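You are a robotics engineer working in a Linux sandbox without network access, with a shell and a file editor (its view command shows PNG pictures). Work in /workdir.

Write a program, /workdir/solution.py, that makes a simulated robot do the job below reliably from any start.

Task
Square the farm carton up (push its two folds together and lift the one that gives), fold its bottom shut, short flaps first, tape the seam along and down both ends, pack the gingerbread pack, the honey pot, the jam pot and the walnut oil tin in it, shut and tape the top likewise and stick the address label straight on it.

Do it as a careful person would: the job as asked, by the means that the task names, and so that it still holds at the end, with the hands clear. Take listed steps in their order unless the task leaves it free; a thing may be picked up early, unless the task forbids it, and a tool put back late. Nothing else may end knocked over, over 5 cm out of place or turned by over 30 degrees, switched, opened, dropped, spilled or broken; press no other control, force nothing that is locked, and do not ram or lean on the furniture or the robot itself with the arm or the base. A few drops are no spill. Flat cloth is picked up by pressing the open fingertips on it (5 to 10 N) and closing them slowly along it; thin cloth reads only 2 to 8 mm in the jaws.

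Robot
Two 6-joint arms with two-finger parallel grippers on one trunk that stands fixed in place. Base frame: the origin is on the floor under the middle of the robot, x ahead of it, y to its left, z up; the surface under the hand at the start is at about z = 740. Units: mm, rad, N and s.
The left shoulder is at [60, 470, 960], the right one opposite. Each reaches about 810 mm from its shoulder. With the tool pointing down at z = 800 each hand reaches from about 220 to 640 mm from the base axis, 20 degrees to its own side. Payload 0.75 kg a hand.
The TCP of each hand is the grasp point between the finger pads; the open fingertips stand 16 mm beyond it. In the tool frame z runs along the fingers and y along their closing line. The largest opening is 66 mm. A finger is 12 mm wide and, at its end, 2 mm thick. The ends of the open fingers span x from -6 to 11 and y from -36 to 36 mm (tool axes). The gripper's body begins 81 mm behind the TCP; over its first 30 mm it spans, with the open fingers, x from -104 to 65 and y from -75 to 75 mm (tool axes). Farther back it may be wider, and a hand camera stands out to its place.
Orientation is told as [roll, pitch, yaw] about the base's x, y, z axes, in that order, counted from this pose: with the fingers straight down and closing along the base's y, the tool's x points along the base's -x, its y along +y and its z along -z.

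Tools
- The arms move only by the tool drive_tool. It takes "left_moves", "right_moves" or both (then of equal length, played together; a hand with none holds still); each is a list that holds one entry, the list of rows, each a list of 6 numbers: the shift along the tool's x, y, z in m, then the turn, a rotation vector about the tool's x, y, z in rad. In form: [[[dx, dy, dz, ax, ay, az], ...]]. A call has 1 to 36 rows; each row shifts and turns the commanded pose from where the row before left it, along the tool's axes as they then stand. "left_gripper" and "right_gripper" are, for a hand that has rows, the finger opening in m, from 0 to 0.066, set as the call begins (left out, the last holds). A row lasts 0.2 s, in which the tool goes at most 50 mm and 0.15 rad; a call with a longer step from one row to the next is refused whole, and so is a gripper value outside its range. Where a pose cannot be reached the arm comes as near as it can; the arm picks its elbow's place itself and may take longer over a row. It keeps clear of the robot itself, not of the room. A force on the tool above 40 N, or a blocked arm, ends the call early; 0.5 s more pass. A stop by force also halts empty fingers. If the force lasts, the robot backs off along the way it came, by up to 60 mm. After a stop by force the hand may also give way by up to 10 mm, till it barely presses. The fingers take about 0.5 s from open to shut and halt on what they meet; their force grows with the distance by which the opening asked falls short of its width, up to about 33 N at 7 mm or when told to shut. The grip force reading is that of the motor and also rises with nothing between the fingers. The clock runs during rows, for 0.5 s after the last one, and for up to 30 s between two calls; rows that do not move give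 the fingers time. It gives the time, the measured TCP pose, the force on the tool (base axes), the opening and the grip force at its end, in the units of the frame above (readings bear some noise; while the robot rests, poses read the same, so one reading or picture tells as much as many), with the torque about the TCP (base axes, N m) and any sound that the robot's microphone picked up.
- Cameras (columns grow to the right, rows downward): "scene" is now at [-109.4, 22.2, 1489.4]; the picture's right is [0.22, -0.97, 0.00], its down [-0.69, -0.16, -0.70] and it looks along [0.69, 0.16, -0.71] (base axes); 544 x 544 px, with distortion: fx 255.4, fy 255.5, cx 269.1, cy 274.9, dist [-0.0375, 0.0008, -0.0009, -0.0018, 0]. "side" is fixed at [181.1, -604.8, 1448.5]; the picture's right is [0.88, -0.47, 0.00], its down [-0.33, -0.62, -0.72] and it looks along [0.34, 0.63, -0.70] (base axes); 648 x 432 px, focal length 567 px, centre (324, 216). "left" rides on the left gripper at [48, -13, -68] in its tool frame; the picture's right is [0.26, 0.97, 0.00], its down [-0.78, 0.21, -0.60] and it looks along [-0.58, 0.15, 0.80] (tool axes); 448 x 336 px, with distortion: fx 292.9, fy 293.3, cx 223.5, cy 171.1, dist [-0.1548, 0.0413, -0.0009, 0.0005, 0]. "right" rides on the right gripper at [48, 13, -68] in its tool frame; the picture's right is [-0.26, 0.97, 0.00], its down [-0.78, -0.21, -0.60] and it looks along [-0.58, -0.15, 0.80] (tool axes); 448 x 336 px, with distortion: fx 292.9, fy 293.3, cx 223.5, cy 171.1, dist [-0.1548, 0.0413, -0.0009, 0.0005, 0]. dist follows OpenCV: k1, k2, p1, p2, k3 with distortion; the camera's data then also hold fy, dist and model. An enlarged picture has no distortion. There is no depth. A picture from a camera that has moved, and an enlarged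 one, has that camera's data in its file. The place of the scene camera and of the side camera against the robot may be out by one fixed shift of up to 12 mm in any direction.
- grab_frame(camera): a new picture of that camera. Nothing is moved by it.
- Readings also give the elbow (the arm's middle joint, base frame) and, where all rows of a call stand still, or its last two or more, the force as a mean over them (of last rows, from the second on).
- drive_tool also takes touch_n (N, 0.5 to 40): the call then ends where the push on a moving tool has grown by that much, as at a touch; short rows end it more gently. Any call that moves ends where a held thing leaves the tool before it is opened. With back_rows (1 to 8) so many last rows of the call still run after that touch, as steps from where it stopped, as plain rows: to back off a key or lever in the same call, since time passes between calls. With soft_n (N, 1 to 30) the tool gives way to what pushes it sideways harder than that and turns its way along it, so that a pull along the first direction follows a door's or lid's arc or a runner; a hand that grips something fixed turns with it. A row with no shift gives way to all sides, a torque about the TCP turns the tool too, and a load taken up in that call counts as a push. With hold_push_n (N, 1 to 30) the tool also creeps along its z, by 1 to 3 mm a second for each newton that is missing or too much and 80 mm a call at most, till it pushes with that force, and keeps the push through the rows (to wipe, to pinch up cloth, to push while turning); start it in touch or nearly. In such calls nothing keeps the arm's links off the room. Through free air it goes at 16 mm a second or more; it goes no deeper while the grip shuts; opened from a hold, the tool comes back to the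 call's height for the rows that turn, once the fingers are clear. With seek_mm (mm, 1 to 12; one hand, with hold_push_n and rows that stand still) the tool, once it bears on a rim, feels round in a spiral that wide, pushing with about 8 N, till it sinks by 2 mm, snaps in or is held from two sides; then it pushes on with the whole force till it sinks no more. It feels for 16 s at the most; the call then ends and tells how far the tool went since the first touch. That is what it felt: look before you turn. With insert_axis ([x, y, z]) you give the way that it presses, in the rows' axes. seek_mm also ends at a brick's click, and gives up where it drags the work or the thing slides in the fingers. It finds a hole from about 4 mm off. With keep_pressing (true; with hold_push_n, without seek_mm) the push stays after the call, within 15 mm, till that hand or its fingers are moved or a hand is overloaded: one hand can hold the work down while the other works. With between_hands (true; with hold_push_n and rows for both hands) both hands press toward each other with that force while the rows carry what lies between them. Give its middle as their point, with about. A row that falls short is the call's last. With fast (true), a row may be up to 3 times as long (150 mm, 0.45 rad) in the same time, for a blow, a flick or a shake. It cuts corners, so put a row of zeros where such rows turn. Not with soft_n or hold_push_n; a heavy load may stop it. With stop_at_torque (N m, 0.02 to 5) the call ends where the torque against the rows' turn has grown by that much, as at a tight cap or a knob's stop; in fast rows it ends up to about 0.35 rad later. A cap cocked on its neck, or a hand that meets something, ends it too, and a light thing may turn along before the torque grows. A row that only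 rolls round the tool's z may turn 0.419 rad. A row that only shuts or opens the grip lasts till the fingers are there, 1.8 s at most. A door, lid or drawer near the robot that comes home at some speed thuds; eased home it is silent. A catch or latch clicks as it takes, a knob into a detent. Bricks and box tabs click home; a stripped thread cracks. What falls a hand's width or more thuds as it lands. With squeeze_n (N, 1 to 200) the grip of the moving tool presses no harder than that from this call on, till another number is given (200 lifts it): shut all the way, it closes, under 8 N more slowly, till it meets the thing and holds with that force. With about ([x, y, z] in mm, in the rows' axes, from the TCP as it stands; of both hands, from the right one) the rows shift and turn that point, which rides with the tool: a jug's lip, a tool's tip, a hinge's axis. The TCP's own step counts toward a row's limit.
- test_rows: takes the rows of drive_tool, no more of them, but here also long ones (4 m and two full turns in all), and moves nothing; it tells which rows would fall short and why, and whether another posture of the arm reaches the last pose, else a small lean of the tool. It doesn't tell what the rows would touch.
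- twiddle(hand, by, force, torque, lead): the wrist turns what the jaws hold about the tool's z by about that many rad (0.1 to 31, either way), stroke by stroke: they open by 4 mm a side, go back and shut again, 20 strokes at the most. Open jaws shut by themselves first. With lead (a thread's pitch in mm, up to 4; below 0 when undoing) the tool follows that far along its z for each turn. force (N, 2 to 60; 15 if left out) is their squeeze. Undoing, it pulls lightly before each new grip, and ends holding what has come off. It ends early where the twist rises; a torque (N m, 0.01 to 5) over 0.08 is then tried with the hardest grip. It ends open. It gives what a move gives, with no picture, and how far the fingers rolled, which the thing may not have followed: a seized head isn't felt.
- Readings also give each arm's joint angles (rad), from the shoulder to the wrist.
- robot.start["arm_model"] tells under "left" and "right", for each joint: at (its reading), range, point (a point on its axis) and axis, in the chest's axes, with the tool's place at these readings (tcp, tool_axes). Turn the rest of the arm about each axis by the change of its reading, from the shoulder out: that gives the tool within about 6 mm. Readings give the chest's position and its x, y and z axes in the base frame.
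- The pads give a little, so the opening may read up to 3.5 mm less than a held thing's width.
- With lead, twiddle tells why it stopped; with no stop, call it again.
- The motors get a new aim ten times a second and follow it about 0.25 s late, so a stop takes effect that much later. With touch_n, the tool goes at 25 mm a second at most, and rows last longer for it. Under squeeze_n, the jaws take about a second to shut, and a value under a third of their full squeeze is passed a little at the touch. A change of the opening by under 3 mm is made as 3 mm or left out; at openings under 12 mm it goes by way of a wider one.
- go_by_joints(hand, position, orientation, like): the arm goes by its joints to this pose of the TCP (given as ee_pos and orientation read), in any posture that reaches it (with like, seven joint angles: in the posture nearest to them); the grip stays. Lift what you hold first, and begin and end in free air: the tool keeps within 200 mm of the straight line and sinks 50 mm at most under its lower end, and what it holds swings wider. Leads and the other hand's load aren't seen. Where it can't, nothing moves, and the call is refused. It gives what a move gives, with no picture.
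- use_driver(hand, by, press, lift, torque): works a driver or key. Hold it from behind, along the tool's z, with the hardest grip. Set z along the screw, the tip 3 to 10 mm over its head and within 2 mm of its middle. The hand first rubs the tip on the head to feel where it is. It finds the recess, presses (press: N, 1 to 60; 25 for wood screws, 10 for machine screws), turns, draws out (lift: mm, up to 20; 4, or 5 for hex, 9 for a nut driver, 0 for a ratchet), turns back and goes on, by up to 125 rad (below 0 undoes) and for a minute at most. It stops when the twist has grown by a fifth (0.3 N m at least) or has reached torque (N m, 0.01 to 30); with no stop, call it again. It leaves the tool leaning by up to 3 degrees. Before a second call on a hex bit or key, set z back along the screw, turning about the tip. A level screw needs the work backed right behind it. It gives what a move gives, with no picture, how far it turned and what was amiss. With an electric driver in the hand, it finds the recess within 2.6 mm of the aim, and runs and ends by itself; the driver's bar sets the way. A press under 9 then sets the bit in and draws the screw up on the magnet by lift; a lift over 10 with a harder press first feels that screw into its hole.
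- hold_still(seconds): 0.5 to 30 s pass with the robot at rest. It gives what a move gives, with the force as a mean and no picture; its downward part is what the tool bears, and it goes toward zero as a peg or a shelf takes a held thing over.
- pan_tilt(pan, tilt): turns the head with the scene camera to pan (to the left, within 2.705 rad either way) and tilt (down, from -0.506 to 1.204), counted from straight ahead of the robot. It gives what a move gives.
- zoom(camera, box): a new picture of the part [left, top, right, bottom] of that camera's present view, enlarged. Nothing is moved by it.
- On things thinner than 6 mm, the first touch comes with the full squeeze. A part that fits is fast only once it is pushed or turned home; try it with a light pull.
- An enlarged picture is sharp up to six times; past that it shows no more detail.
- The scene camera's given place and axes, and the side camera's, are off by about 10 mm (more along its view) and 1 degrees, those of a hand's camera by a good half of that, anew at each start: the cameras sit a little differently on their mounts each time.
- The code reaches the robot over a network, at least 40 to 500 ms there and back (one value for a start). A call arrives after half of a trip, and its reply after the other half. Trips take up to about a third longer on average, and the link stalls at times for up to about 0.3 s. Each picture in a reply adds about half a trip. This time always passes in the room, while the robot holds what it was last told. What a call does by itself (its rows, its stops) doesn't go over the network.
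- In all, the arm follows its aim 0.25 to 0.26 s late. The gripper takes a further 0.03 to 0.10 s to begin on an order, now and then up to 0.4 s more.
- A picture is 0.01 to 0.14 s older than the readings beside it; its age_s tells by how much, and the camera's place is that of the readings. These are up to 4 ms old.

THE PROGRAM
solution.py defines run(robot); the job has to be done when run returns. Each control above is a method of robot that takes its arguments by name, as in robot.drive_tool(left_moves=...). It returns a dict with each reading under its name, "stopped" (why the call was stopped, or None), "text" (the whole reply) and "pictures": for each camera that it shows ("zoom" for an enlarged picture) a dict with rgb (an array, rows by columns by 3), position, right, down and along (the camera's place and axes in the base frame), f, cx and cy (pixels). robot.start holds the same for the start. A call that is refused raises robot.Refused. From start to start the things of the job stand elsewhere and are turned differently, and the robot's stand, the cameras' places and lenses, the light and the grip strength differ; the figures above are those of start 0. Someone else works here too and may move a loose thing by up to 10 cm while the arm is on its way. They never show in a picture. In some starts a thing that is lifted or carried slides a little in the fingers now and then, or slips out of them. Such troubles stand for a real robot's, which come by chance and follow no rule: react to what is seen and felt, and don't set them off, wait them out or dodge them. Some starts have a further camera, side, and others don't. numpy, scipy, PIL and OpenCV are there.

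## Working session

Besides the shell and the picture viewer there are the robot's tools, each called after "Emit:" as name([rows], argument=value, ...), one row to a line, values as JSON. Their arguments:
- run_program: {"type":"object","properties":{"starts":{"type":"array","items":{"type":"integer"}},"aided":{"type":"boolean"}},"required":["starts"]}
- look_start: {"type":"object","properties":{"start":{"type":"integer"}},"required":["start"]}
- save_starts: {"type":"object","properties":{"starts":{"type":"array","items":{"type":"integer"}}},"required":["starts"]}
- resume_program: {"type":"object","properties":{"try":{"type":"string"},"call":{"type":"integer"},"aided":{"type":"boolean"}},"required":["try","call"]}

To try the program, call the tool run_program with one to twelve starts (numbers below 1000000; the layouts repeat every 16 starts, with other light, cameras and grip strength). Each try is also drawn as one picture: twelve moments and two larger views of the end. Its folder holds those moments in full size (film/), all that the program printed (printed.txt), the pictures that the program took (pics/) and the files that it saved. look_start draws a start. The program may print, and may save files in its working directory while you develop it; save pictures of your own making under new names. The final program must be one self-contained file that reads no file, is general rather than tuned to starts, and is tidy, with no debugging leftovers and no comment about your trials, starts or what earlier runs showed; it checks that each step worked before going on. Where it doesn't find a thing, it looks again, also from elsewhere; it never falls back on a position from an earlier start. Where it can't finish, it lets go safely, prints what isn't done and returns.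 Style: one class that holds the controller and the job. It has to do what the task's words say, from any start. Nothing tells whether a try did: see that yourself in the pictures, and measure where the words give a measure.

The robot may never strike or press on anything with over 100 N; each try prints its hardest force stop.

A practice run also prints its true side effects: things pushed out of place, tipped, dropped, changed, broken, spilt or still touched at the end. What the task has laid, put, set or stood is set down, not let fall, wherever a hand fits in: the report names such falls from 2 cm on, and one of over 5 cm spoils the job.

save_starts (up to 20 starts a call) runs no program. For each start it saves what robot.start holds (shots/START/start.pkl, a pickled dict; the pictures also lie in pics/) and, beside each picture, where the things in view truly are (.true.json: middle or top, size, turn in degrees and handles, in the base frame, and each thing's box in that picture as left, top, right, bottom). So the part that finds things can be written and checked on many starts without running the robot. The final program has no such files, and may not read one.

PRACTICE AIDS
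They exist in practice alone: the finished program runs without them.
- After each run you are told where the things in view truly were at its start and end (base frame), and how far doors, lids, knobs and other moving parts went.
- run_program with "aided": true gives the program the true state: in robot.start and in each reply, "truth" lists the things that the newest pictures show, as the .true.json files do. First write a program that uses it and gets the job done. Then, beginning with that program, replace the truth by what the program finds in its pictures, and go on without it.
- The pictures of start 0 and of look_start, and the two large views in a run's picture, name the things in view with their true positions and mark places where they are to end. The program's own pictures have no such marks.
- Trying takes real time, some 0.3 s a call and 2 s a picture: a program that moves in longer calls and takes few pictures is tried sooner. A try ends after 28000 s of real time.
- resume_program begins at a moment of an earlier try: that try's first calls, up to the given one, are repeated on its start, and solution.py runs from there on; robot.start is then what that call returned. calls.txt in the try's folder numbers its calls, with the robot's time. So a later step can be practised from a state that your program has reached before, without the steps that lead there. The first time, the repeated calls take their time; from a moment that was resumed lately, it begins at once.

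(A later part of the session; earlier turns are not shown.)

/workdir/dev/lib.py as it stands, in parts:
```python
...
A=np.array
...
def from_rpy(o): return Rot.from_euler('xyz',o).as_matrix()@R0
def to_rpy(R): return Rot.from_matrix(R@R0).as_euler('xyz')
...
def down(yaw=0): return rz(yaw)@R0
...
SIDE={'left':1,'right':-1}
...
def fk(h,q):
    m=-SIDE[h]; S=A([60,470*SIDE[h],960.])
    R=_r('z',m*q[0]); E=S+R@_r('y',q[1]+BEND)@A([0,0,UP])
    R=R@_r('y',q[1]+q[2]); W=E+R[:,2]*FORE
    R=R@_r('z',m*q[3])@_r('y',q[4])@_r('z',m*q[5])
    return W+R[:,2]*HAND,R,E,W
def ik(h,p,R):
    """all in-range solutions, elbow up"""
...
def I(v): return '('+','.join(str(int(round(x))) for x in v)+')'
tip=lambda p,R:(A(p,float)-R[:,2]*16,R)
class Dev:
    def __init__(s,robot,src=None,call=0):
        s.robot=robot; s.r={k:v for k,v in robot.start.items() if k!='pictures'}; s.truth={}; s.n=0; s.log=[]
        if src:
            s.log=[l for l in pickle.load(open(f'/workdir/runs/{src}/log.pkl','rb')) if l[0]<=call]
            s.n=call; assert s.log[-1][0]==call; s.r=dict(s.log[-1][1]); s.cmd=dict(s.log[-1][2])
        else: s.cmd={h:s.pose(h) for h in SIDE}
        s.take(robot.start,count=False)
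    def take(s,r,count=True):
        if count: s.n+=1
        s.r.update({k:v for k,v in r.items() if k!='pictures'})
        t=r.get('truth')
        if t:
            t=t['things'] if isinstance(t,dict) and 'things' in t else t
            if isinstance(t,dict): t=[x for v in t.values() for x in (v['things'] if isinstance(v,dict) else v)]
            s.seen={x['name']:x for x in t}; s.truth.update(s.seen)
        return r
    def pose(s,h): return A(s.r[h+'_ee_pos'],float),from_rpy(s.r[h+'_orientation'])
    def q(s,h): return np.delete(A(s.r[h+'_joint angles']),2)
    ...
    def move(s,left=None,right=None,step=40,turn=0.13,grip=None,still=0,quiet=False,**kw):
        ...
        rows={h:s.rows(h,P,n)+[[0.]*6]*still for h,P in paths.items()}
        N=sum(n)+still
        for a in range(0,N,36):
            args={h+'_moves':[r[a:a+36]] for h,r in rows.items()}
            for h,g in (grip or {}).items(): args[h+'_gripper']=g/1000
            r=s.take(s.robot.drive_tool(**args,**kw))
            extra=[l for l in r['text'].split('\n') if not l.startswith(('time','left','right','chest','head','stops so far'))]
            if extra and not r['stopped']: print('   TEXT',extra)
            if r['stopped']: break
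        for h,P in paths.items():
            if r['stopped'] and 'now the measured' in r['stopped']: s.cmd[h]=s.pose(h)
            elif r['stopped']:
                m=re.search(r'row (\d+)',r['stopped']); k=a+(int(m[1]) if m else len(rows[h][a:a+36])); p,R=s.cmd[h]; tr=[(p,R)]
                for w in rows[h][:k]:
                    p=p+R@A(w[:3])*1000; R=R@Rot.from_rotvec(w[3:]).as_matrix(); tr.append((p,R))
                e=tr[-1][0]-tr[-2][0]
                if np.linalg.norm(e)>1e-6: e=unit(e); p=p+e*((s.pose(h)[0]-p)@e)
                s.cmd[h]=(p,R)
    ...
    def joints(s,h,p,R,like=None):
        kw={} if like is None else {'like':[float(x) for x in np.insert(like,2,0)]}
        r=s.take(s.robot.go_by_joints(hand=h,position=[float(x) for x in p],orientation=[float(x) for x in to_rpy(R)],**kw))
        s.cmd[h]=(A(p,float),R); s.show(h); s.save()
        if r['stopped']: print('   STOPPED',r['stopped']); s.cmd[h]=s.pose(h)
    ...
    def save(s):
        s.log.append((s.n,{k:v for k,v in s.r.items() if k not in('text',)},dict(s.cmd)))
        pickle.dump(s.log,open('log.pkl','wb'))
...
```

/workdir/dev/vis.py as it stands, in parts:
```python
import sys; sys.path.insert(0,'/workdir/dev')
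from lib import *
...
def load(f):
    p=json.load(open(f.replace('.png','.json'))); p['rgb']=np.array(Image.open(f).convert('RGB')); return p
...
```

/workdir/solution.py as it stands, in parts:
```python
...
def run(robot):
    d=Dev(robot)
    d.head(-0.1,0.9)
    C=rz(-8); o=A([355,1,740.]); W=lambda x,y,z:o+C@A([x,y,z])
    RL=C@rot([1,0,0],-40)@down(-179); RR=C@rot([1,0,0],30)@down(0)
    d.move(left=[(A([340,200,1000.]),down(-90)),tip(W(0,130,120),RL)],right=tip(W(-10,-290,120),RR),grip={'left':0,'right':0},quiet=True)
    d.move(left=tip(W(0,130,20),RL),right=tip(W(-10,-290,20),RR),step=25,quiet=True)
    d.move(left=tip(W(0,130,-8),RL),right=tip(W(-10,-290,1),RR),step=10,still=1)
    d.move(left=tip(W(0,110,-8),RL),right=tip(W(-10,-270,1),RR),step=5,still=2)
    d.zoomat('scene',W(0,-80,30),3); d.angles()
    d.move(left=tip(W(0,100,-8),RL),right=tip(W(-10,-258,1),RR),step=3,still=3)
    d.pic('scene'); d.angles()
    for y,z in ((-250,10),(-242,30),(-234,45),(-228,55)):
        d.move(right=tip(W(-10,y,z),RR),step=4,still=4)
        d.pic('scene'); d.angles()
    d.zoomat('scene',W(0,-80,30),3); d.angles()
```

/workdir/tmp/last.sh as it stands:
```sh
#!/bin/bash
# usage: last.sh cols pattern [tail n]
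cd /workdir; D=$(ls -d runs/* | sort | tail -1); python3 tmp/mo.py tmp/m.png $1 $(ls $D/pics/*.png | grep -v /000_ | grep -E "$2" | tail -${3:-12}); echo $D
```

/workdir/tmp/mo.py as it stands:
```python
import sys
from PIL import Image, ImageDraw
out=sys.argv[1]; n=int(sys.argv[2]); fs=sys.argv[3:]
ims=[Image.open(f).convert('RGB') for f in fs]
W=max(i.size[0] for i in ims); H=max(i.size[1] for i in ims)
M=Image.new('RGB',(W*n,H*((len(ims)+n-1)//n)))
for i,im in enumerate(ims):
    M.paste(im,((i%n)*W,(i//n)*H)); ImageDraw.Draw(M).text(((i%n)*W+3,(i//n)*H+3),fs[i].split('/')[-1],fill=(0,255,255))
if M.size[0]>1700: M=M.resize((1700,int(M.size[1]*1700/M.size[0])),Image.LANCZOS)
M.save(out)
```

Emit:
run_program(starts=[7], aided=true)

```text
start 7: the program ran to its end; ended at 24 s after 19 calls; force stops 0; side effects: none; picture: runs/011_start7/film.png
truly, at the start (base frame, mm): farm carton middle [355.0, 1.0, 742.0], turned -98.0 degrees; gingerbread pack middle [386.0, 346.0, 761.0], turned -158.0 degrees; farm carton inside top [306.0, 8.0, 823.0], turned -98.0 degrees; honey pot middle [367.0, -349.0, 769.0], turned 76.0 degrees; jam pot middle [553.0, -354.0, 769.0], turned -130.0 degrees; walnut oil tin middle [630.0, 96.0, 774.0], turned 21.0 degrees; address label middle [470.0, 186.0, 815.0], turned -92.0 degrees; farm carton back wall middle [333.0, -158.0, 751.0], turned to 178.0 degrees (shut 90.0, open 0.0); farm carton back bottom flap middle [238.0, -144.0, 751.0], turned to 0.0 degrees (shut 90.0, open 0.0); farm carton back top flap middle [429.0, -171.0, 751.0], turned to 0.0 degrees (shut 90.0, open 0.0); farm carton left wall middle [359.0, 31.0, 748.0], turned to 2.0 degrees (shut 90.0, open 0.0); farm carton front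 bottom flap middle [260.0, 14.0, 742.0], turned to 0.0 degrees (shut 90.0, open 0.0); farm carton front top flap middle [450.0, -12.0, 742.0], turned to 0.0 degrees (shut 90.0, open 0.0); farm carton left bottom flap middle [268.0, 43.0, 748.0], turned to 0.0 degrees (shut 90.0, open 0.0); farm carton left top flap middle [451.0, 18.0, 748.0], turned to 0.0 degrees (shut 90.0, open 0.0); label feeder middle [503.0, 184.0, 777.0], turned -92.0 degrees
truly, at the end (base frame, mm): farm carton middle [355.0, 1.0, 742.0], turned -98.0 degrees; gingerbread pack middle [386.0, 346.0, 761.0], turned -158.0 degrees; farm carton inside top [306.0, 8.0, 823.0], turned -98.0 degrees; honey pot middle [367.0, -349.0, 769.0], turned 76.0 degrees; jam pot middle [553.0, -354.0, 769.0], turned -130.0 degrees; walnut oil tin middle [630.0, 96.0, 774.0], turned 21.0 degrees; address label middle [470.0, 186.0, 815.0], turned -92.0 degrees; farm carton left wall middle [359.0, 31.0, 748.0], turned to 2.0 degrees (shut 90.0, open 0.0); farm carton back wall middle [333.0, -158.0, 751.0], turned to 178.0 degrees (shut 90.0, open 0.0); farm carton back bottom flap middle [238.0, -144.0, 751.0], turned to 0.0 degrees (shut 90.0, open 0.0); farm carton left bottom flap middle [268.0, 43.0, 748.0], turned to 0.0 degrees (shut 90.0, open 0.0); farm carton left top flap middle [451.0, 18.0, 748.0], turned to 0.0 degrees (shut 90.0, open 0.0); label feeder middle [503.0, 184.0, 777.0], turned -92.0 degrees; farm carton back top flap middle [429.0, -171.0, 751.0], turned to 0.0 degrees (shut 90.0, open 0.0); farm carton front bottom flap middle [260.0, 14.0, 742.0], turned to 0.0 degrees (shut 90.0, open 0.0); farm carton front top flap middle [450.0, -12.0, 742.0], turned to 0.0 degrees (shut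 90.0, open 0.0)
truly, parts that move: farm carton back wall turns from 90 (shut) to 0 (open) degrees: 178 at the start, 178 to 178 on the way, 178 at the end; farm carton back bottom flap turns from 90 (shut) to 0 (open) degrees: 0 at the start, 0 to 0 on the way, 0 at the end; farm carton back top flap turns from 90 (shut) to 0 (open) degrees: 0 at the start, 0 to 0 on the way, 0 at the end; farm carton left wall turns from 90 (shut) to 0 (open) degrees: 2 at the start, 2 to 2 on the way, 2 at the end; farm carton front bottom flap turns from 90 (shut) to 0 (open) degrees: 0 at the start, 0 to 0 on the way, 0 at the end; farm carton front top flap turns from 90 (shut) to 0 (open) degrees: 0 at the start, 0 to 0 on the way, 0 at the end; farm carton left bottom flap turns from 90 (shut) to 0 (open) degrees: 0 at the start, 0 to 0 on the way, 0 at the end; farm carton left top flap turns from 90 (shut) to 0 (open) degrees: 0 at the start, 0 to 0 on the way, 0 at the end
#4 t9 l p(369,145,878) e(-6,5,134) er(5,4,11) F(-4,3,1) w0.0
#4 t9 r p(307,-289,843) e(3,4,88) er(1,-1,0) F(1,-1,4) w0.0
#5 t11 l p(369,126,875) e(-3,6,131) er(5,4,11) F(-6,4,2) w0.0
#5 t11 r p(304,-272,840) e(-2,1,85) er(1,0,0) F(-7,-4,2) w0.0
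    bb=0.0 bt=0.0 bw=178.0 fb=0.0 ft=0.0 lb=0.0 lt=0.0 lw=2.0 ([355.0, 1.0, 742.0], -98.0, 0)
#8 t13 l p(370,116,874) e(-1,6,130) er(5,4,11) F(-5,5,1) w0.0
#8 t13 r p(307,-260,839) e(-1,1,84) er(1,0,0) F(-6,-4,2) w0.0
    bb=0.0 bt=0.0 bw=178.0 fb=0.0 ft=0.0 lb=0.0 lt=0.0 lw=2.0 ([355.0, 1.0, 742.0], -98.0, 0)
#10 t16 r p(307,-253,843) e(-2,0,79) er(0,1,0) F(-2,-2,-3) w0.0
    bb=0.0 bt=0.0 bw=178.0 fb=0.0 ft=0.0 lb=0.0 lt=0.0 lw=2.0 ([355.0, 1.0, 742.0], -98.0, 0)
#12 t18 r p(307,-246,859) e(-3,-1,75) er(0,1,0) F(0,-1,-7) w0.0
    bb=0.0 bt=0.0 bw=178.0 fb=0.0 ft=0.0 lb=0.0 lt=0.0 lw=2.0 ([355.0, 1.0, 742.0], -98.0, 0)
#14 t21 r p(308,-239,874) e(-3,-2,75) er(0,1,0) F(-1,-1,-8) w0.0
    bb=0.0 bt=0.0 bw=178.0 fb=0.0 ft=0.0 lb=0.0 lt=0.0 lw=2.0 ([355.0, 1.0, 742.0], -98.0, 0)
#16 t23 r p(310,-233,884) e(-2,-2,75) er(0,1,0) F(-2,-1,-6) w0.0
    bb=0.0 bt=0.0 bw=178.0 fb=0.0 ft=0.0 lb=0.0 lt=0.0 lw=2.0 ([355.0, 1.0, 742.0], -98.0, 0)
    bb=0.0 bt=0.0 bw=178.0 fb=0.0 ft=0.0 lb=0.0 lt=0.0 lw=2.0 ([355.0, 1.0, 742.0], -98.0, 0)
```

```bash
/workdir/tmp/last.sh 2 'zoom' 4
```

```text
runs/011_start7
```

View /workdir/tmp/m.png

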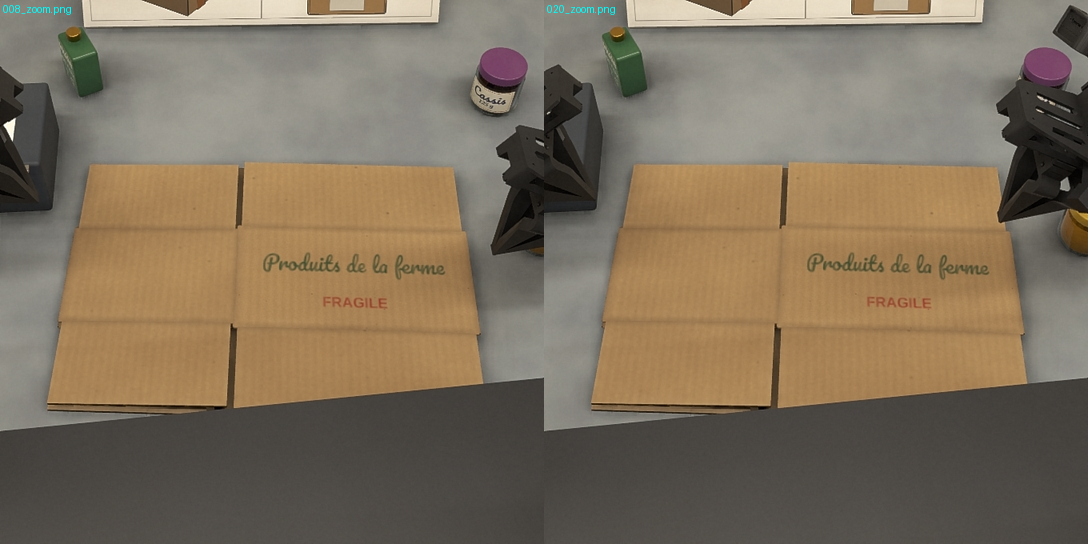

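```bash
cd /workdir; head -12 runs/011_start7/printed.txt | cut -c1-700; python3 - <<'E'
import pickle
L=pickle.load(open('/workdir/runs/011_start7/log.pkl','rb'))
for n,r,c in L[:5]:
    print(n,r.get('stopped'),r['left_ee_pos'],r['left_joint angles'],r['right_ee_pos'],c['left'][0],c['right'][0])
E
```

```text
#4 t9 l p(369,145,878) e(-6,5,134) er(5,4,11) F(-4,3,1) w0.0
#4 t9 r p(307,-289,843) e(3,4,88) er(1,-1,0) F(1,-1,4) w0.0
#5 t11 l p(369,126,875) e(-3,6,131) er(5,4,11) F(-6,4,2) w0.0
#5 t11 r p(304,-272,840) e(-2,1,85) er(1,0,0) F(-7,-4,2) w0.0
    bb=0.0 bt=0.0 bw=178.0 fb=0.0 ft=0.0 lb=0.0 lt=0.0 lw=2.0 ([355.0, 1.0, 742.0], -98.0, 0)
#8 t13 l p(370,116,874) e(-1,6,130) er(5,4,11) F(-5,5,1) w0.0
#8 t13 r p(307,-260,839) e(-1,1,84) er(1,0,0) F(-6,-4,2) w0.0
    bb=0.0 bt=0.0 bw=178.0 fb=0.0 ft=0.0 lb=0.0 lt=0.0 lw=2.0 ([355.0, 1.0, 742.0], -98.0, 0)
#10 t16 r p(307,-253,843) e(-2,0,79) er(0,1,0) F(-2,-2,-3) w0.0
    bb=0.0 bt=0.0 bw=178.0 fb=0.0 ft=0.0 lb=0.0 lt=0.0 lw=2.0 ([355.0, 1.0, 742.0], -98.0, 0)
#12 t18 r p(307,-246,859) e(-3,-1,75) er(0,1,0) F(0,-1,-7) w0.0
    bb=0.0 bt=0.0 bw=178.0 fb=0.0 ft=0.0 lb=0.0 lt=0.0 lw=2.0 ([355.0, 1.0, 742.0], -98.0, 0)
1 None [276.3, 88.6, 1090.5] [1.054, 0.309, 0.0, 1.051, 0.0, 1.794, 1.054] [336.1, -110.8, 1035.6] [ 276.3   88.7 1090.4] [ 336.1 -110.7 1035.7]
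2 None [368.6, 145.9, 891.4] [0.583, 0.262, 0.0, 1.962, 0.845, 0.742, -3.061] [304.9, -289.8, 877.0] [374.52384304 139.91936165 872.25671109] [ 303.62373523 -292.70815348  873.85640646]
3 None [368.3, 145.8, 885.3] [0.583, 0.278, 0.0, 1.96, 0.845, 0.738, -3.061] [306.7, -289.0, 856.3] [374.52384304 139.91936165 772.25671109] [ 303.62373523 -292.70815348  773.85640646]
4 None [369.0, 144.7, 878.5] [0.588, 0.293, 0.0, 1.96, 0.846, 0.723, -3.061] [306.6, -289.1, 842.8] [374.52384304 139.91936165 744.25671109] [ 303.62373523 -292.70815348  754.85640646]
5 None [369.2, 126.0, 875.3] [0.628, 0.33, 0.0, 1.915, 0.838, 0.709, -3.014] [304.4, -272.2, 839.5] [371.74038102 120.11400028 744.25671109] [ 306.40719725 -272.9027921   754.85640646]
```

```bash
cd /workdir; python3 - <<'E'
import pickle
L=pickle.load(open('/workdir/runs/011_start7/log.pkl','rb'))
base=set(L[0][1])
for n,r,c in L[1:4]:
    print(n,r['time'],{k:v for k,v in r.items() if k not in base})
E
cat runs/011_start7/calls.txt | head -6; ls runs/011_start7
```

```text
2 7.0 {'left hand out of reach, approached as far as the arm can': 'row 26 (row 26: joint 6 at its end (1 is at the shoulder); short by 7.0 mm and 0.087 rad)', "left joints allow a turn about the tool's z of": [0.0, -6.109], "right joints allow a turn about the tool's z of": [3.142, -2.793]}
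3 7.8 {'left hand out of reach, approached as far as the arm can': 'row 1 (row 1: joint 6 at its end (1 is at the shoulder); short by 18.0 mm and 0.017 rad)', "left joints allow a turn about the tool's z of": [0.0, -6.109], "right joints allow a turn about the tool's z of": [3.316, -2.618]}
4 9.0 {'left hand out of reach, approached as far as the arm can': 'row 2 (row 2: joint 6 at its end (1 is at the shoulder); short by 11.0 mm and 0.017 rad)', "left joints allow a turn about the tool's z of": [0.0, -6.109], "right joints allow a turn about the tool's z of": [3.316, -2.618]}
1 1.2 s pan_tilt
2 7.0 s drive_tool
3 7.8 s drive_tool
4 9.0 s drive_tool
5 10.8 s drive_tool
6 10.9 s grab_frame
calls.txt
film
film.png
log.pkl
pics
printed.txt
solution.py
```

```bash
cd /workdir; python3 - <<'E'
s=open('dev/lib.py').read()
s=s.replace("            if r['stopped']: break\n","            short=[(k,v) for k,v in r.items() if 'out of reach' in k]\n            if short: s.save(); raise RuntimeError(str(short))\n            if r['stopped']: break\n")
s=s.replace("        s.r.update({k:v for k,v in r.items() if k!='pictures'})","        s.r={k:v for k,v in s.r.items() if 'reach' not in k}; s.r.update({k:v for k,v in r.items() if k!='pictures'})")
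open('dev/lib.py','w').write(s)
s=open('solution.py').read(); s=s[s.index('def run'):]
open('tmp/e.py','w').write(s.replace('down(-179)','down(-160)'))
E
dev/mk < tmp/e.py
```

```text
(no output)
```

Emit:
run_program(starts=[7], aided=true)

```text
start 7: the program crashed; ended at 8 s after 3 calls; force stops 0; side effects: none; picture: runs/012_start7/film.png
truly, at the start (base frame, mm): farm carton middle [355.0, 1.0, 742.0], turned -98.0 degrees; gingerbread pack middle [386.0, 346.0, 761.0], turned -158.0 degrees; farm carton inside top [306.0, 8.0, 823.0], turned -98.0 degrees; honey pot middle [367.0, -349.0, 769.0], turned 76.0 degrees; jam pot middle [553.0, -354.0, 769.0], turned -130.0 degrees; walnut oil tin middle [630.0, 96.0, 774.0], turned 21.0 degrees; address label middle [470.0, 186.0, 815.0], turned -92.0 degrees; farm carton back wall middle [333.0, -158.0, 751.0], turned to 178.0 degrees (shut 90.0, open 0.0); farm carton back bottom flap middle [238.0, -144.0, 751.0], turned to 0.0 degrees (shut 90.0, open 0.0); farm carton back top flap middle [429.0, -171.0, 751.0], turned to 0.0 degrees (shut 90.0, open 0.0); farm carton left wall middle [359.0, 31.0, 748.0], turned to 2.0 degrees (shut 90.0, open 0.0); farm carton front bottom flap middle [260.0, 14.0, 742.0], turned to 0.0 degrees (shut 90.0, open 0.0); farm carton front top flap middle [450.0, -12.0, 742.0], turned to 0.0 degrees (shut 90.0, open 0.0); farm carton left bottom flap middle [268.0, 43.0, 748.0], turned to 0.0 degrees (shut 90.0, open 0.0); farm carton left top flap middle [451.0, 18.0, 748.0], turned to 0.0 degrees (shut 90.0, open 0.0); label feeder middle [503.0, 184.0, 777.0], turned -92.0 degrees
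truly, at the end (base frame, mm): farm carton middle [355.0, 1.0, 742.0], turned -98.0 degrees; gingerbread pack middle [386.0, 346.0, 761.0], turned -158.0 degrees; farm carton inside top [306.0, 8.0, 823.0], turned -98.0 degrees; honey pot middle [367.0, -349.0, 769.0], turned 76.0 degrees; jam pot middle [553.0, -354.0, 769.0], turned -130.0 degrees; walnut oil tin middle [630.0, 96.0, 774.0], turned 21.0 degrees; address label middle [470.0, 186.0, 815.0], turned -92.0 degrees; farm carton right wall middle [329.0, -188.0, 745.0], turned to 2.0 degrees (shut 90.0, open 0.0); farm carton left wall middle [359.0, 31.0, 748.0], turned to 2.0 degrees (shut 90.0, open 0.0); label feeder middle [503.0, 184.0, 777.0], turned -92.0 degrees; farm carton back wall middle [333.0, -158.0, 751.0], turned to 178.0 degrees (shut 90.0, open 0.0); farm carton left bottom flap middle [268.0, 43.0, 748.0], turned to 0.0 degrees (shut 90.0, open 0.0); farm carton left top flap middle [451.0, 18.0, 748.0], turned to 0.0 degrees (shut 90.0, open 0.0); farm carton back bottom flap middle [238.0, -144.0, 751.0], turned to 0.0 degrees (shut 90.0, open 0.0); farm carton back top flap middle [429.0, -171.0, 751.0], turned to 0.0 degrees (shut 90.0, open 0.0); farm carton front bottom flap middle [260.0, 14.0, 742.0], turned to 0.0 degrees (shut 90.0, open 0.0)
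truly, parts that move: farm carton back wall turns from 90 (shut) to 0 (open) degrees: 178 at the start, 178 to 178 on the way, 178 at the end; farm carton back bottom flap turns from 90 (shut) to 0 (open) degrees: 0 at the start, 0 to 0 on the way, 0 at the end; farm carton back top flap turns from 90 (shut) to 0 (open) degrees: 0 at the start, 0 to 0 on the way, 0 at the end; farm carton left wall turns from 90 (shut) to 0 (open) degrees: 2 at the start, 2 to 2 on the way, 2 at the end; farm carton front bottom flap turns from 90 (shut) to 0 (open) degrees: 0 at the start, 0 to 0 on the way, 0 at the end; farm carton front top flap turns from 90 (shut) to 0 (open) degrees: 0 at the start, 0 to 0 on the way, 0 at the end; farm carton left bottom flap turns from 90 (shut) to 0 (open) degrees: 0 at the start, 0 to 0 on the way, 0 at the end; farm carton left top flap turns from 90 (shut) to 0 (open) degrees: 0 at the start, 0 to 0 on the way, 0 at the end
Traceback (most recent call last):
  File "solution.py", line 180, in run
    d.move(left=tip(W(0,130,20),RL),right=tip(W(-10,-290,20),RR),step=25,quiet=True)
    ~~~~~~^^^^^^^^^^^^^^^^^^^^^^^^^^^^^^^^^^^^^^^^^^^^^^^^^^^^^^^^^^^^^^^^^^^^^^^^^^
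  File "solution.py", line 114, in move
    if short: s.save(); raise RuntimeError(str(short))
                        ^^^^^^^^^^^^^^^^^^^^^^^^^^^^^^
RuntimeError: [('left hand out of reach, approached as far as the arm can', 'row 1 (row 1: joint 6 at its end (1 is at the shoulder); short by 18.0 mm and 0.017 rad)')]
```

```bash
cd /workdir; cat > dev/dry.py <<'E'
import sys, runpy, io, contextlib
sys.path.insert(0,'/workdir/dev')
from lib import *
class Fake:
    class Refused(Exception): pass
    def __init__(s,start):
        s.start=start; s.base={k:v for k,v in start.items() if k not in('pictures','truth')}
        s.q={h:np.delete(start[h+'_joint angles'],2) for h in SIDE}; s.c={h:fk(h,s.q[h])[:2] for h in SIDE}; s.n=0
    def rep(s):
        r=dict(s.base); r['stopped']=None; r['text']=''; s.n+=1
        for h in SIDE:
            r[h+'_ee_pos']=list(s.c[h][0]); r[h+'_orientation']=list(to_rpy(s.c[h][1])); r[h+'_joint angles']=list(np.insert(s.q[h],2,0))
        return r
    def drive_tool(s,**k):
        for h in SIDE:
            bad=0;big=0
            for i,w in enumerate(k.get(h+'_moves',[[]])[0]):
                p,R=s.c[h]; p=p+R@A(w[:3])*1000; R=R@Rot.from_rotvec(w[3:]).as_matrix(); s.c[h]=(p,R)
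                S=ik(h,p,R); q=min(S,key=lambda q:np.abs(q-s.q[h]).max()) if S else None
                if q is None or np.abs(q-s.q[h]).max()>1.5:
                    if not bad: print('DRY call',s.n+1,h,'row',i+1,'unreachable',I(p),'last q',s.q[h].round(2),'alts',S,file=sys.stderr)
                    bad=1
                if q is not None: big=max(big,np.abs(q-s.q[h]).max()); s.q[h]=q
            if big>0.5: print('DRY call',s.n+1,h,'joint jump',round(big,2),s.q[h].round(2),file=sys.stderr)
        return s.rep()
    def go_by_joints(s,hand,position,orientation,like=None):
        R=from_rpy(orientation); S=ik(hand,position,R); l=s.q[hand] if like is None else np.delete(like,2)
        if not S: print('DRY joints unreachable',position,file=sys.stderr)
        else: s.q[hand]=min(S,key=lambda q:np.abs(q-l).sum())
        s.c[hand]=(A(position),R); return s.rep()
    def grab_frame(s,camera):
        r=s.rep(); r['pictures']={camera:P0[camera]}; return r
    def zoom(s,camera,box):
        r=s.rep(); r['pictures']={'zoom':P0[camera]}; return r
    def pan_tilt(s,**k): return s.rep()
    def hold_still(s,**k): return s.rep()
st=pickle.load(open('/workdir/shots/%s/start.pkl'%(sys.argv[1] if len(sys.argv)>1 else 8),'rb')); P0=st['pictures']
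src=open('/workdir/solution.py').read(); m=re.search(r"Dev\(robot,'(\w+)',(\d+)\)",src)
f=Fake(st)
if m:
    l=[l for l in pickle.load(open(f'/workdir/runs/{m[1]}/log.pkl','rb')) if l[0]==int(m[2])][-1]
    st.update({k:v for k,v in l[1].items() if k!='truth'}); f=Fake(st); f.c=dict(l[2]); f.n=int(m[2])
os.chdir('/workdir/tmp')
with contextlib.redirect_stdout(io.StringIO()):
    runpy.run_path('/workdir/solution.py')['run'](f)
print('dry ok',{h:f.q[h].round(2) for h in SIDE})
E
cat > dev/mk <<'E'
#!/bin/bash
cat > /workdir/tmp/exp.py; cat /workdir/dev/lib.py /workdir/tmp/exp.py > /workdir/solution.py; python3 /workdir/dev/dry.py $1
E
python3 - <<'E'
s=open('/workdir/tmp/e.py').read().replace('down(-160)','down(180)')
s=s.replace("d.move(left=[(A([340,200,1000.]),down(-90)),tip(W(0,130,120),RL)],right=","d.joints('left',*tip(W(0,130,200),RL),like=A([.6,.2,1.9,-2.3,-.7,0]))\n    d.move(left=tip(W(0,130,120),RL),right=")
open('/workdir/tmp/e.py','w').write(s)
E
dev/mk 7 < tmp/e.py
```

```text
Traceback (most recent call last):
  File "/workdir/dev/dry.py", line 45, in <module>
    runpy.run_path('/workdir/solution.py')['run'](f)
    ~~~~~~~~~~~~~~~~~~~~~~~~~~~~~~~~~~~~~~~~~~~~~^^^
  File "/workdir/solution.py", line 184, in run
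    d.zoomat('scene',W(0,-80,30),3); d.angles()
                                     ~~~~~~~~^^
  File "/workdir/solution.py", line 151, in angles
    t=s.seen.get('farm carton')
      ^^^^^^
AttributeError: 'Dev' object has no attribute 'seen'
```

Emit:
run_program(starts=[7], aided=true)

```text
start 7: the program ran to its end; ended at 26 s after 20 calls; force stops 3, the hardest at 40 N; side effects: fp label is still touched; picture: runs/013_start7/film.png
truly, at the start (base frame, mm): farm carton middle [355.0, 1.0, 742.0], turned -98.0 degrees; gingerbread pack middle [386.0, 346.0, 761.0], turned -158.0 degrees; farm carton inside top [306.0, 8.0, 823.0], turned -98.0 degrees; honey pot middle [367.0, -349.0, 769.0], turned 76.0 degrees; jam pot middle [553.0, -354.0, 769.0], turned -130.0 degrees; walnut oil tin middle [630.0, 96.0, 774.0], turned 21.0 degrees; address label middle [470.0, 186.0, 815.0], turned -92.0 degrees; farm carton back wall middle [333.0, -158.0, 751.0], turned to 178.0 degrees (shut 90.0, open 0.0); farm carton back bottom flap middle [238.0, -144.0, 751.0], turned to 0.0 degrees (shut 90.0, open 0.0); farm carton back top flap middle [429.0, -171.0, 751.0], turned to 0.0 degrees (shut 90.0, open 0.0); farm carton left wall middle [359.0, 31.0, 748.0], turned to 2.0 degrees (shut 90.0, open 0.0); farm carton front bottom flap middle [260.0, 14.0, 742.0], turned to 0.0 degrees (shut 90.0, open 0.0); farm carton front top flap middle [450.0, -12.0, 742.0], turned to 0.0 degrees (shut 90.0, open 0.0); farm carton left bottom flap middle [268.0, 43.0, 748.0], turned to 0.0 degrees (shut 90.0, open 0.0); farm carton left top flap middle [451.0, 18.0, 748.0], turned to 0.0 degrees (shut 90.0, open 0.0); label feeder middle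 [503.0, 184.0, 777.0], turned -92.0 degrees
truly, at the end (base frame, mm): farm carton middle [359.0, 16.0, 742.0], turned -98.0 degrees; gingerbread pack middle [386.0, 346.0, 761.0], turned -158.0 degrees; farm carton inside top [310.0, 24.0, 823.0], turned -98.0 degrees; honey pot middle [367.0, -349.0, 769.0], turned 76.0 degrees; jam pot middle [553.0, -354.0, 769.0], turned -130.0 degrees; walnut oil tin middle [630.0, 96.0, 774.0], turned 21.0 degrees; address label middle [470.0, 186.0, 816.0], turned -92.0 degrees; farm carton left wall middle [363.0, 46.0, 748.0], turned to 2.0 degrees (shut 90.0, open 0.0); farm carton right wall middle [331.0, -172.0, 745.0], turned to 2.0 degrees (shut 90.0, open 0.0); farm carton back wall middle [335.0, -142.0, 751.0], turned to 178.0 degrees (shut 90.0, open 0.0); farm carton left top flap middle [455.0, 32.0, 748.0], turned to 0.0 degrees (shut 90.0, open 0.0); farm carton right bottom flap middle [239.0, -158.0, 745.0], turned to -0.0 degrees (shut 90.0, open 0.0); farm carton left bottom flap middle [272.0, 60.0, 748.0], turned to 0.0 degrees (shut 90.0, open 0.0); label feeder middle [503.0, 184.0, 777.0], turned -92.0 degrees; farm carton front top flap middle [454.0, 2.0, 742.0], turned to 0.0 degrees (shut 90.0, open 0.0); farm carton back bottom flap middle [240.0, -128.0, 751.0], turned to 0.0 degrees (shut 90.0, open 0.0)
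truly, parts that move: farm carton back wall turns from 90 (shut) to 0 (open) degrees: 178 at the start, 178 to 178 on the way, 178 at the end; farm carton back bottom flap turns from 90 (shut) to 0 (open) degrees: 0 at the start, 0 to 0 on the way, 0 at the end; farm carton back top flap turns from 90 (shut) to 0 (open) degrees: 0 at the start, 0 to 0 on the way, 0 at the end; farm carton left wall turns from 90 (shut) to 0 (open) degrees: 2 at the start, 2 to 2 on the way, 2 at the end; farm carton front bottom flap turns from 90 (shut) to 0 (open) degrees: 0 at the start, 0 to 0 on the way, 0 at the end; farm carton front top flap turns from 90 (shut) to 0 (open) degrees: 0 at the start, 0 to 0 on the way, 0 at the end; farm carton left bottom flap turns from 90 (shut) to 0 (open) degrees: 0 at the start, 0 to 0 on the way, 0 at the end; farm carton left top flap turns from 90 (shut) to 0 (open) degrees: 0 at the start, 0 to 0 on the way, 0 at the end
#2 t5 l p(375,139,936) e(0,-1,-16) er(1,2,0) F(8,-5,-2) w66.1
#5 t10 l p(377,136,769) e(0,0,0) er(0,0,0) F(-7,4,8) w0.0
#5 t10 r p(304,-290,759) e(0,0,0) er(0,0,0) F(-1,1,-4) w0.0
   STOPPED stopped in row 4 (left hand): the force on the tool passed its limit at 40 N (the readings are from after the stop); the commanded pose is now the mea
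#6 t12 l p(384,126,770) e(0,0,0) er(0,0,0) F(-3,2,6) w0.0
#6 t12 r p(307,-276,761) e(0,0,0) er(0,0,0) F(1,1,-1) w0.0
   STOPPED stopped in row 8 (left hand): the force on the tool passed its limit at 40 N (the readings are from after the stop); the commanded pose is now the mea
    bb=0.0 bt=0.0 bw=178.0 fb=0.0 ft=0.0 lb=0.0 lt=0.0 lw=2.0 ([355.0, 1.0, 742.0], -98.0, 0)
#9 t15 l p(386,120,771) e(0,0,0) er(0,0,0) F(-2,3,4) w0.0
#9 t15 r p(305,-268,757) e(0,0,0) er(0,0,0) F(1,2,-1) w0.0
   STOPPED stopped in row 11 (left hand): the force on the tool passed its limit at 40 N (the readings are from after the stop); the commanded pose is now the me
    bb=0.0 bt=0.0 bw=178.0 fb=0.0 ft=0.0 lb=0.0 lt=0.0 lw=2.0 ([356.0, 4.0, 742.0], -98.0, 0)
#11 t18 r p(304,-257,759) e(-5,-4,-5) er(0,1,0) F(0,-3,-4) w0.0
    bb=0.0 bt=0.0 bw=178.0 fb=0.0 ft=0.0 lb=0.0 lt=0.0 lw=2.0 ([358.0, 14.0, 742.0], -98.0, 0)
#13 t21 r p(305,-250,777) e(-5,-5,-7) er(-1,1,0) F(-2,-1,-4) w0.0
    bb=0.0 bt=0.0 bw=178.0 fb=0.0 ft=0.0 lb=0.0 lt=0.0 lw=2.0 ([359.0, 16.0, 742.0], -98.0, 0)
#15 t23 r p(307,-242,792) e(-4,-5,-7) er(-1,1,0) F(-2,-1,-5) w0.0
    bb=0.0 bt=0.0 bw=178.0 fb=0.0 ft=0.0 lb=0.0 lt=0.0 lw=2.0 ([359.0, 16.0, 742.0], -98.0, 0)
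#17 t25 r p(308,-236,801) e(-4,-5,-7) er(-1,1,0) F(-1,0,-6) w0.0
    bb=0.0 bt=0.0 bw=178.0 fb=0.0 ft=0.0 lb=0.0 lt=0.0 lw=2.0 ([359.0, 16.0, 742.0], -98.0, 0)
    bb=0.0 bt=0.0 bw=178.0 fb=0.0 ft=0.0 lb=0.0 lt=0.0 lw=2.0 ([359.0, 16.0, 742.0], -98.0, 0)
```

```bash
cd /workdir; sed -i 's/s.truth={}; s.n=0/s.truth={}; s.seen={}; s.n=0/' dev/lib.py; python3 - <<'E'
from PIL import Image
import glob
im=Image.open('/workdir/runs/013_start7/film.png'); print(im.size)
a=im.crop((0,600,1280,1000))
f=sorted(glob.glob('/workdir/runs/013_start7/pics/*scene.png'))[1]
b=Image.open(f).crop((120,200,400,400)).resize((700,500),Image.LANCZOS)
M=Image.new('RGB',(1280,900)); M.paste(a,(0,0)); M.paste(b,(0,400)); M.save('/workdir/tmp/m.png')
E
```

```text
(1280, 1000)
```

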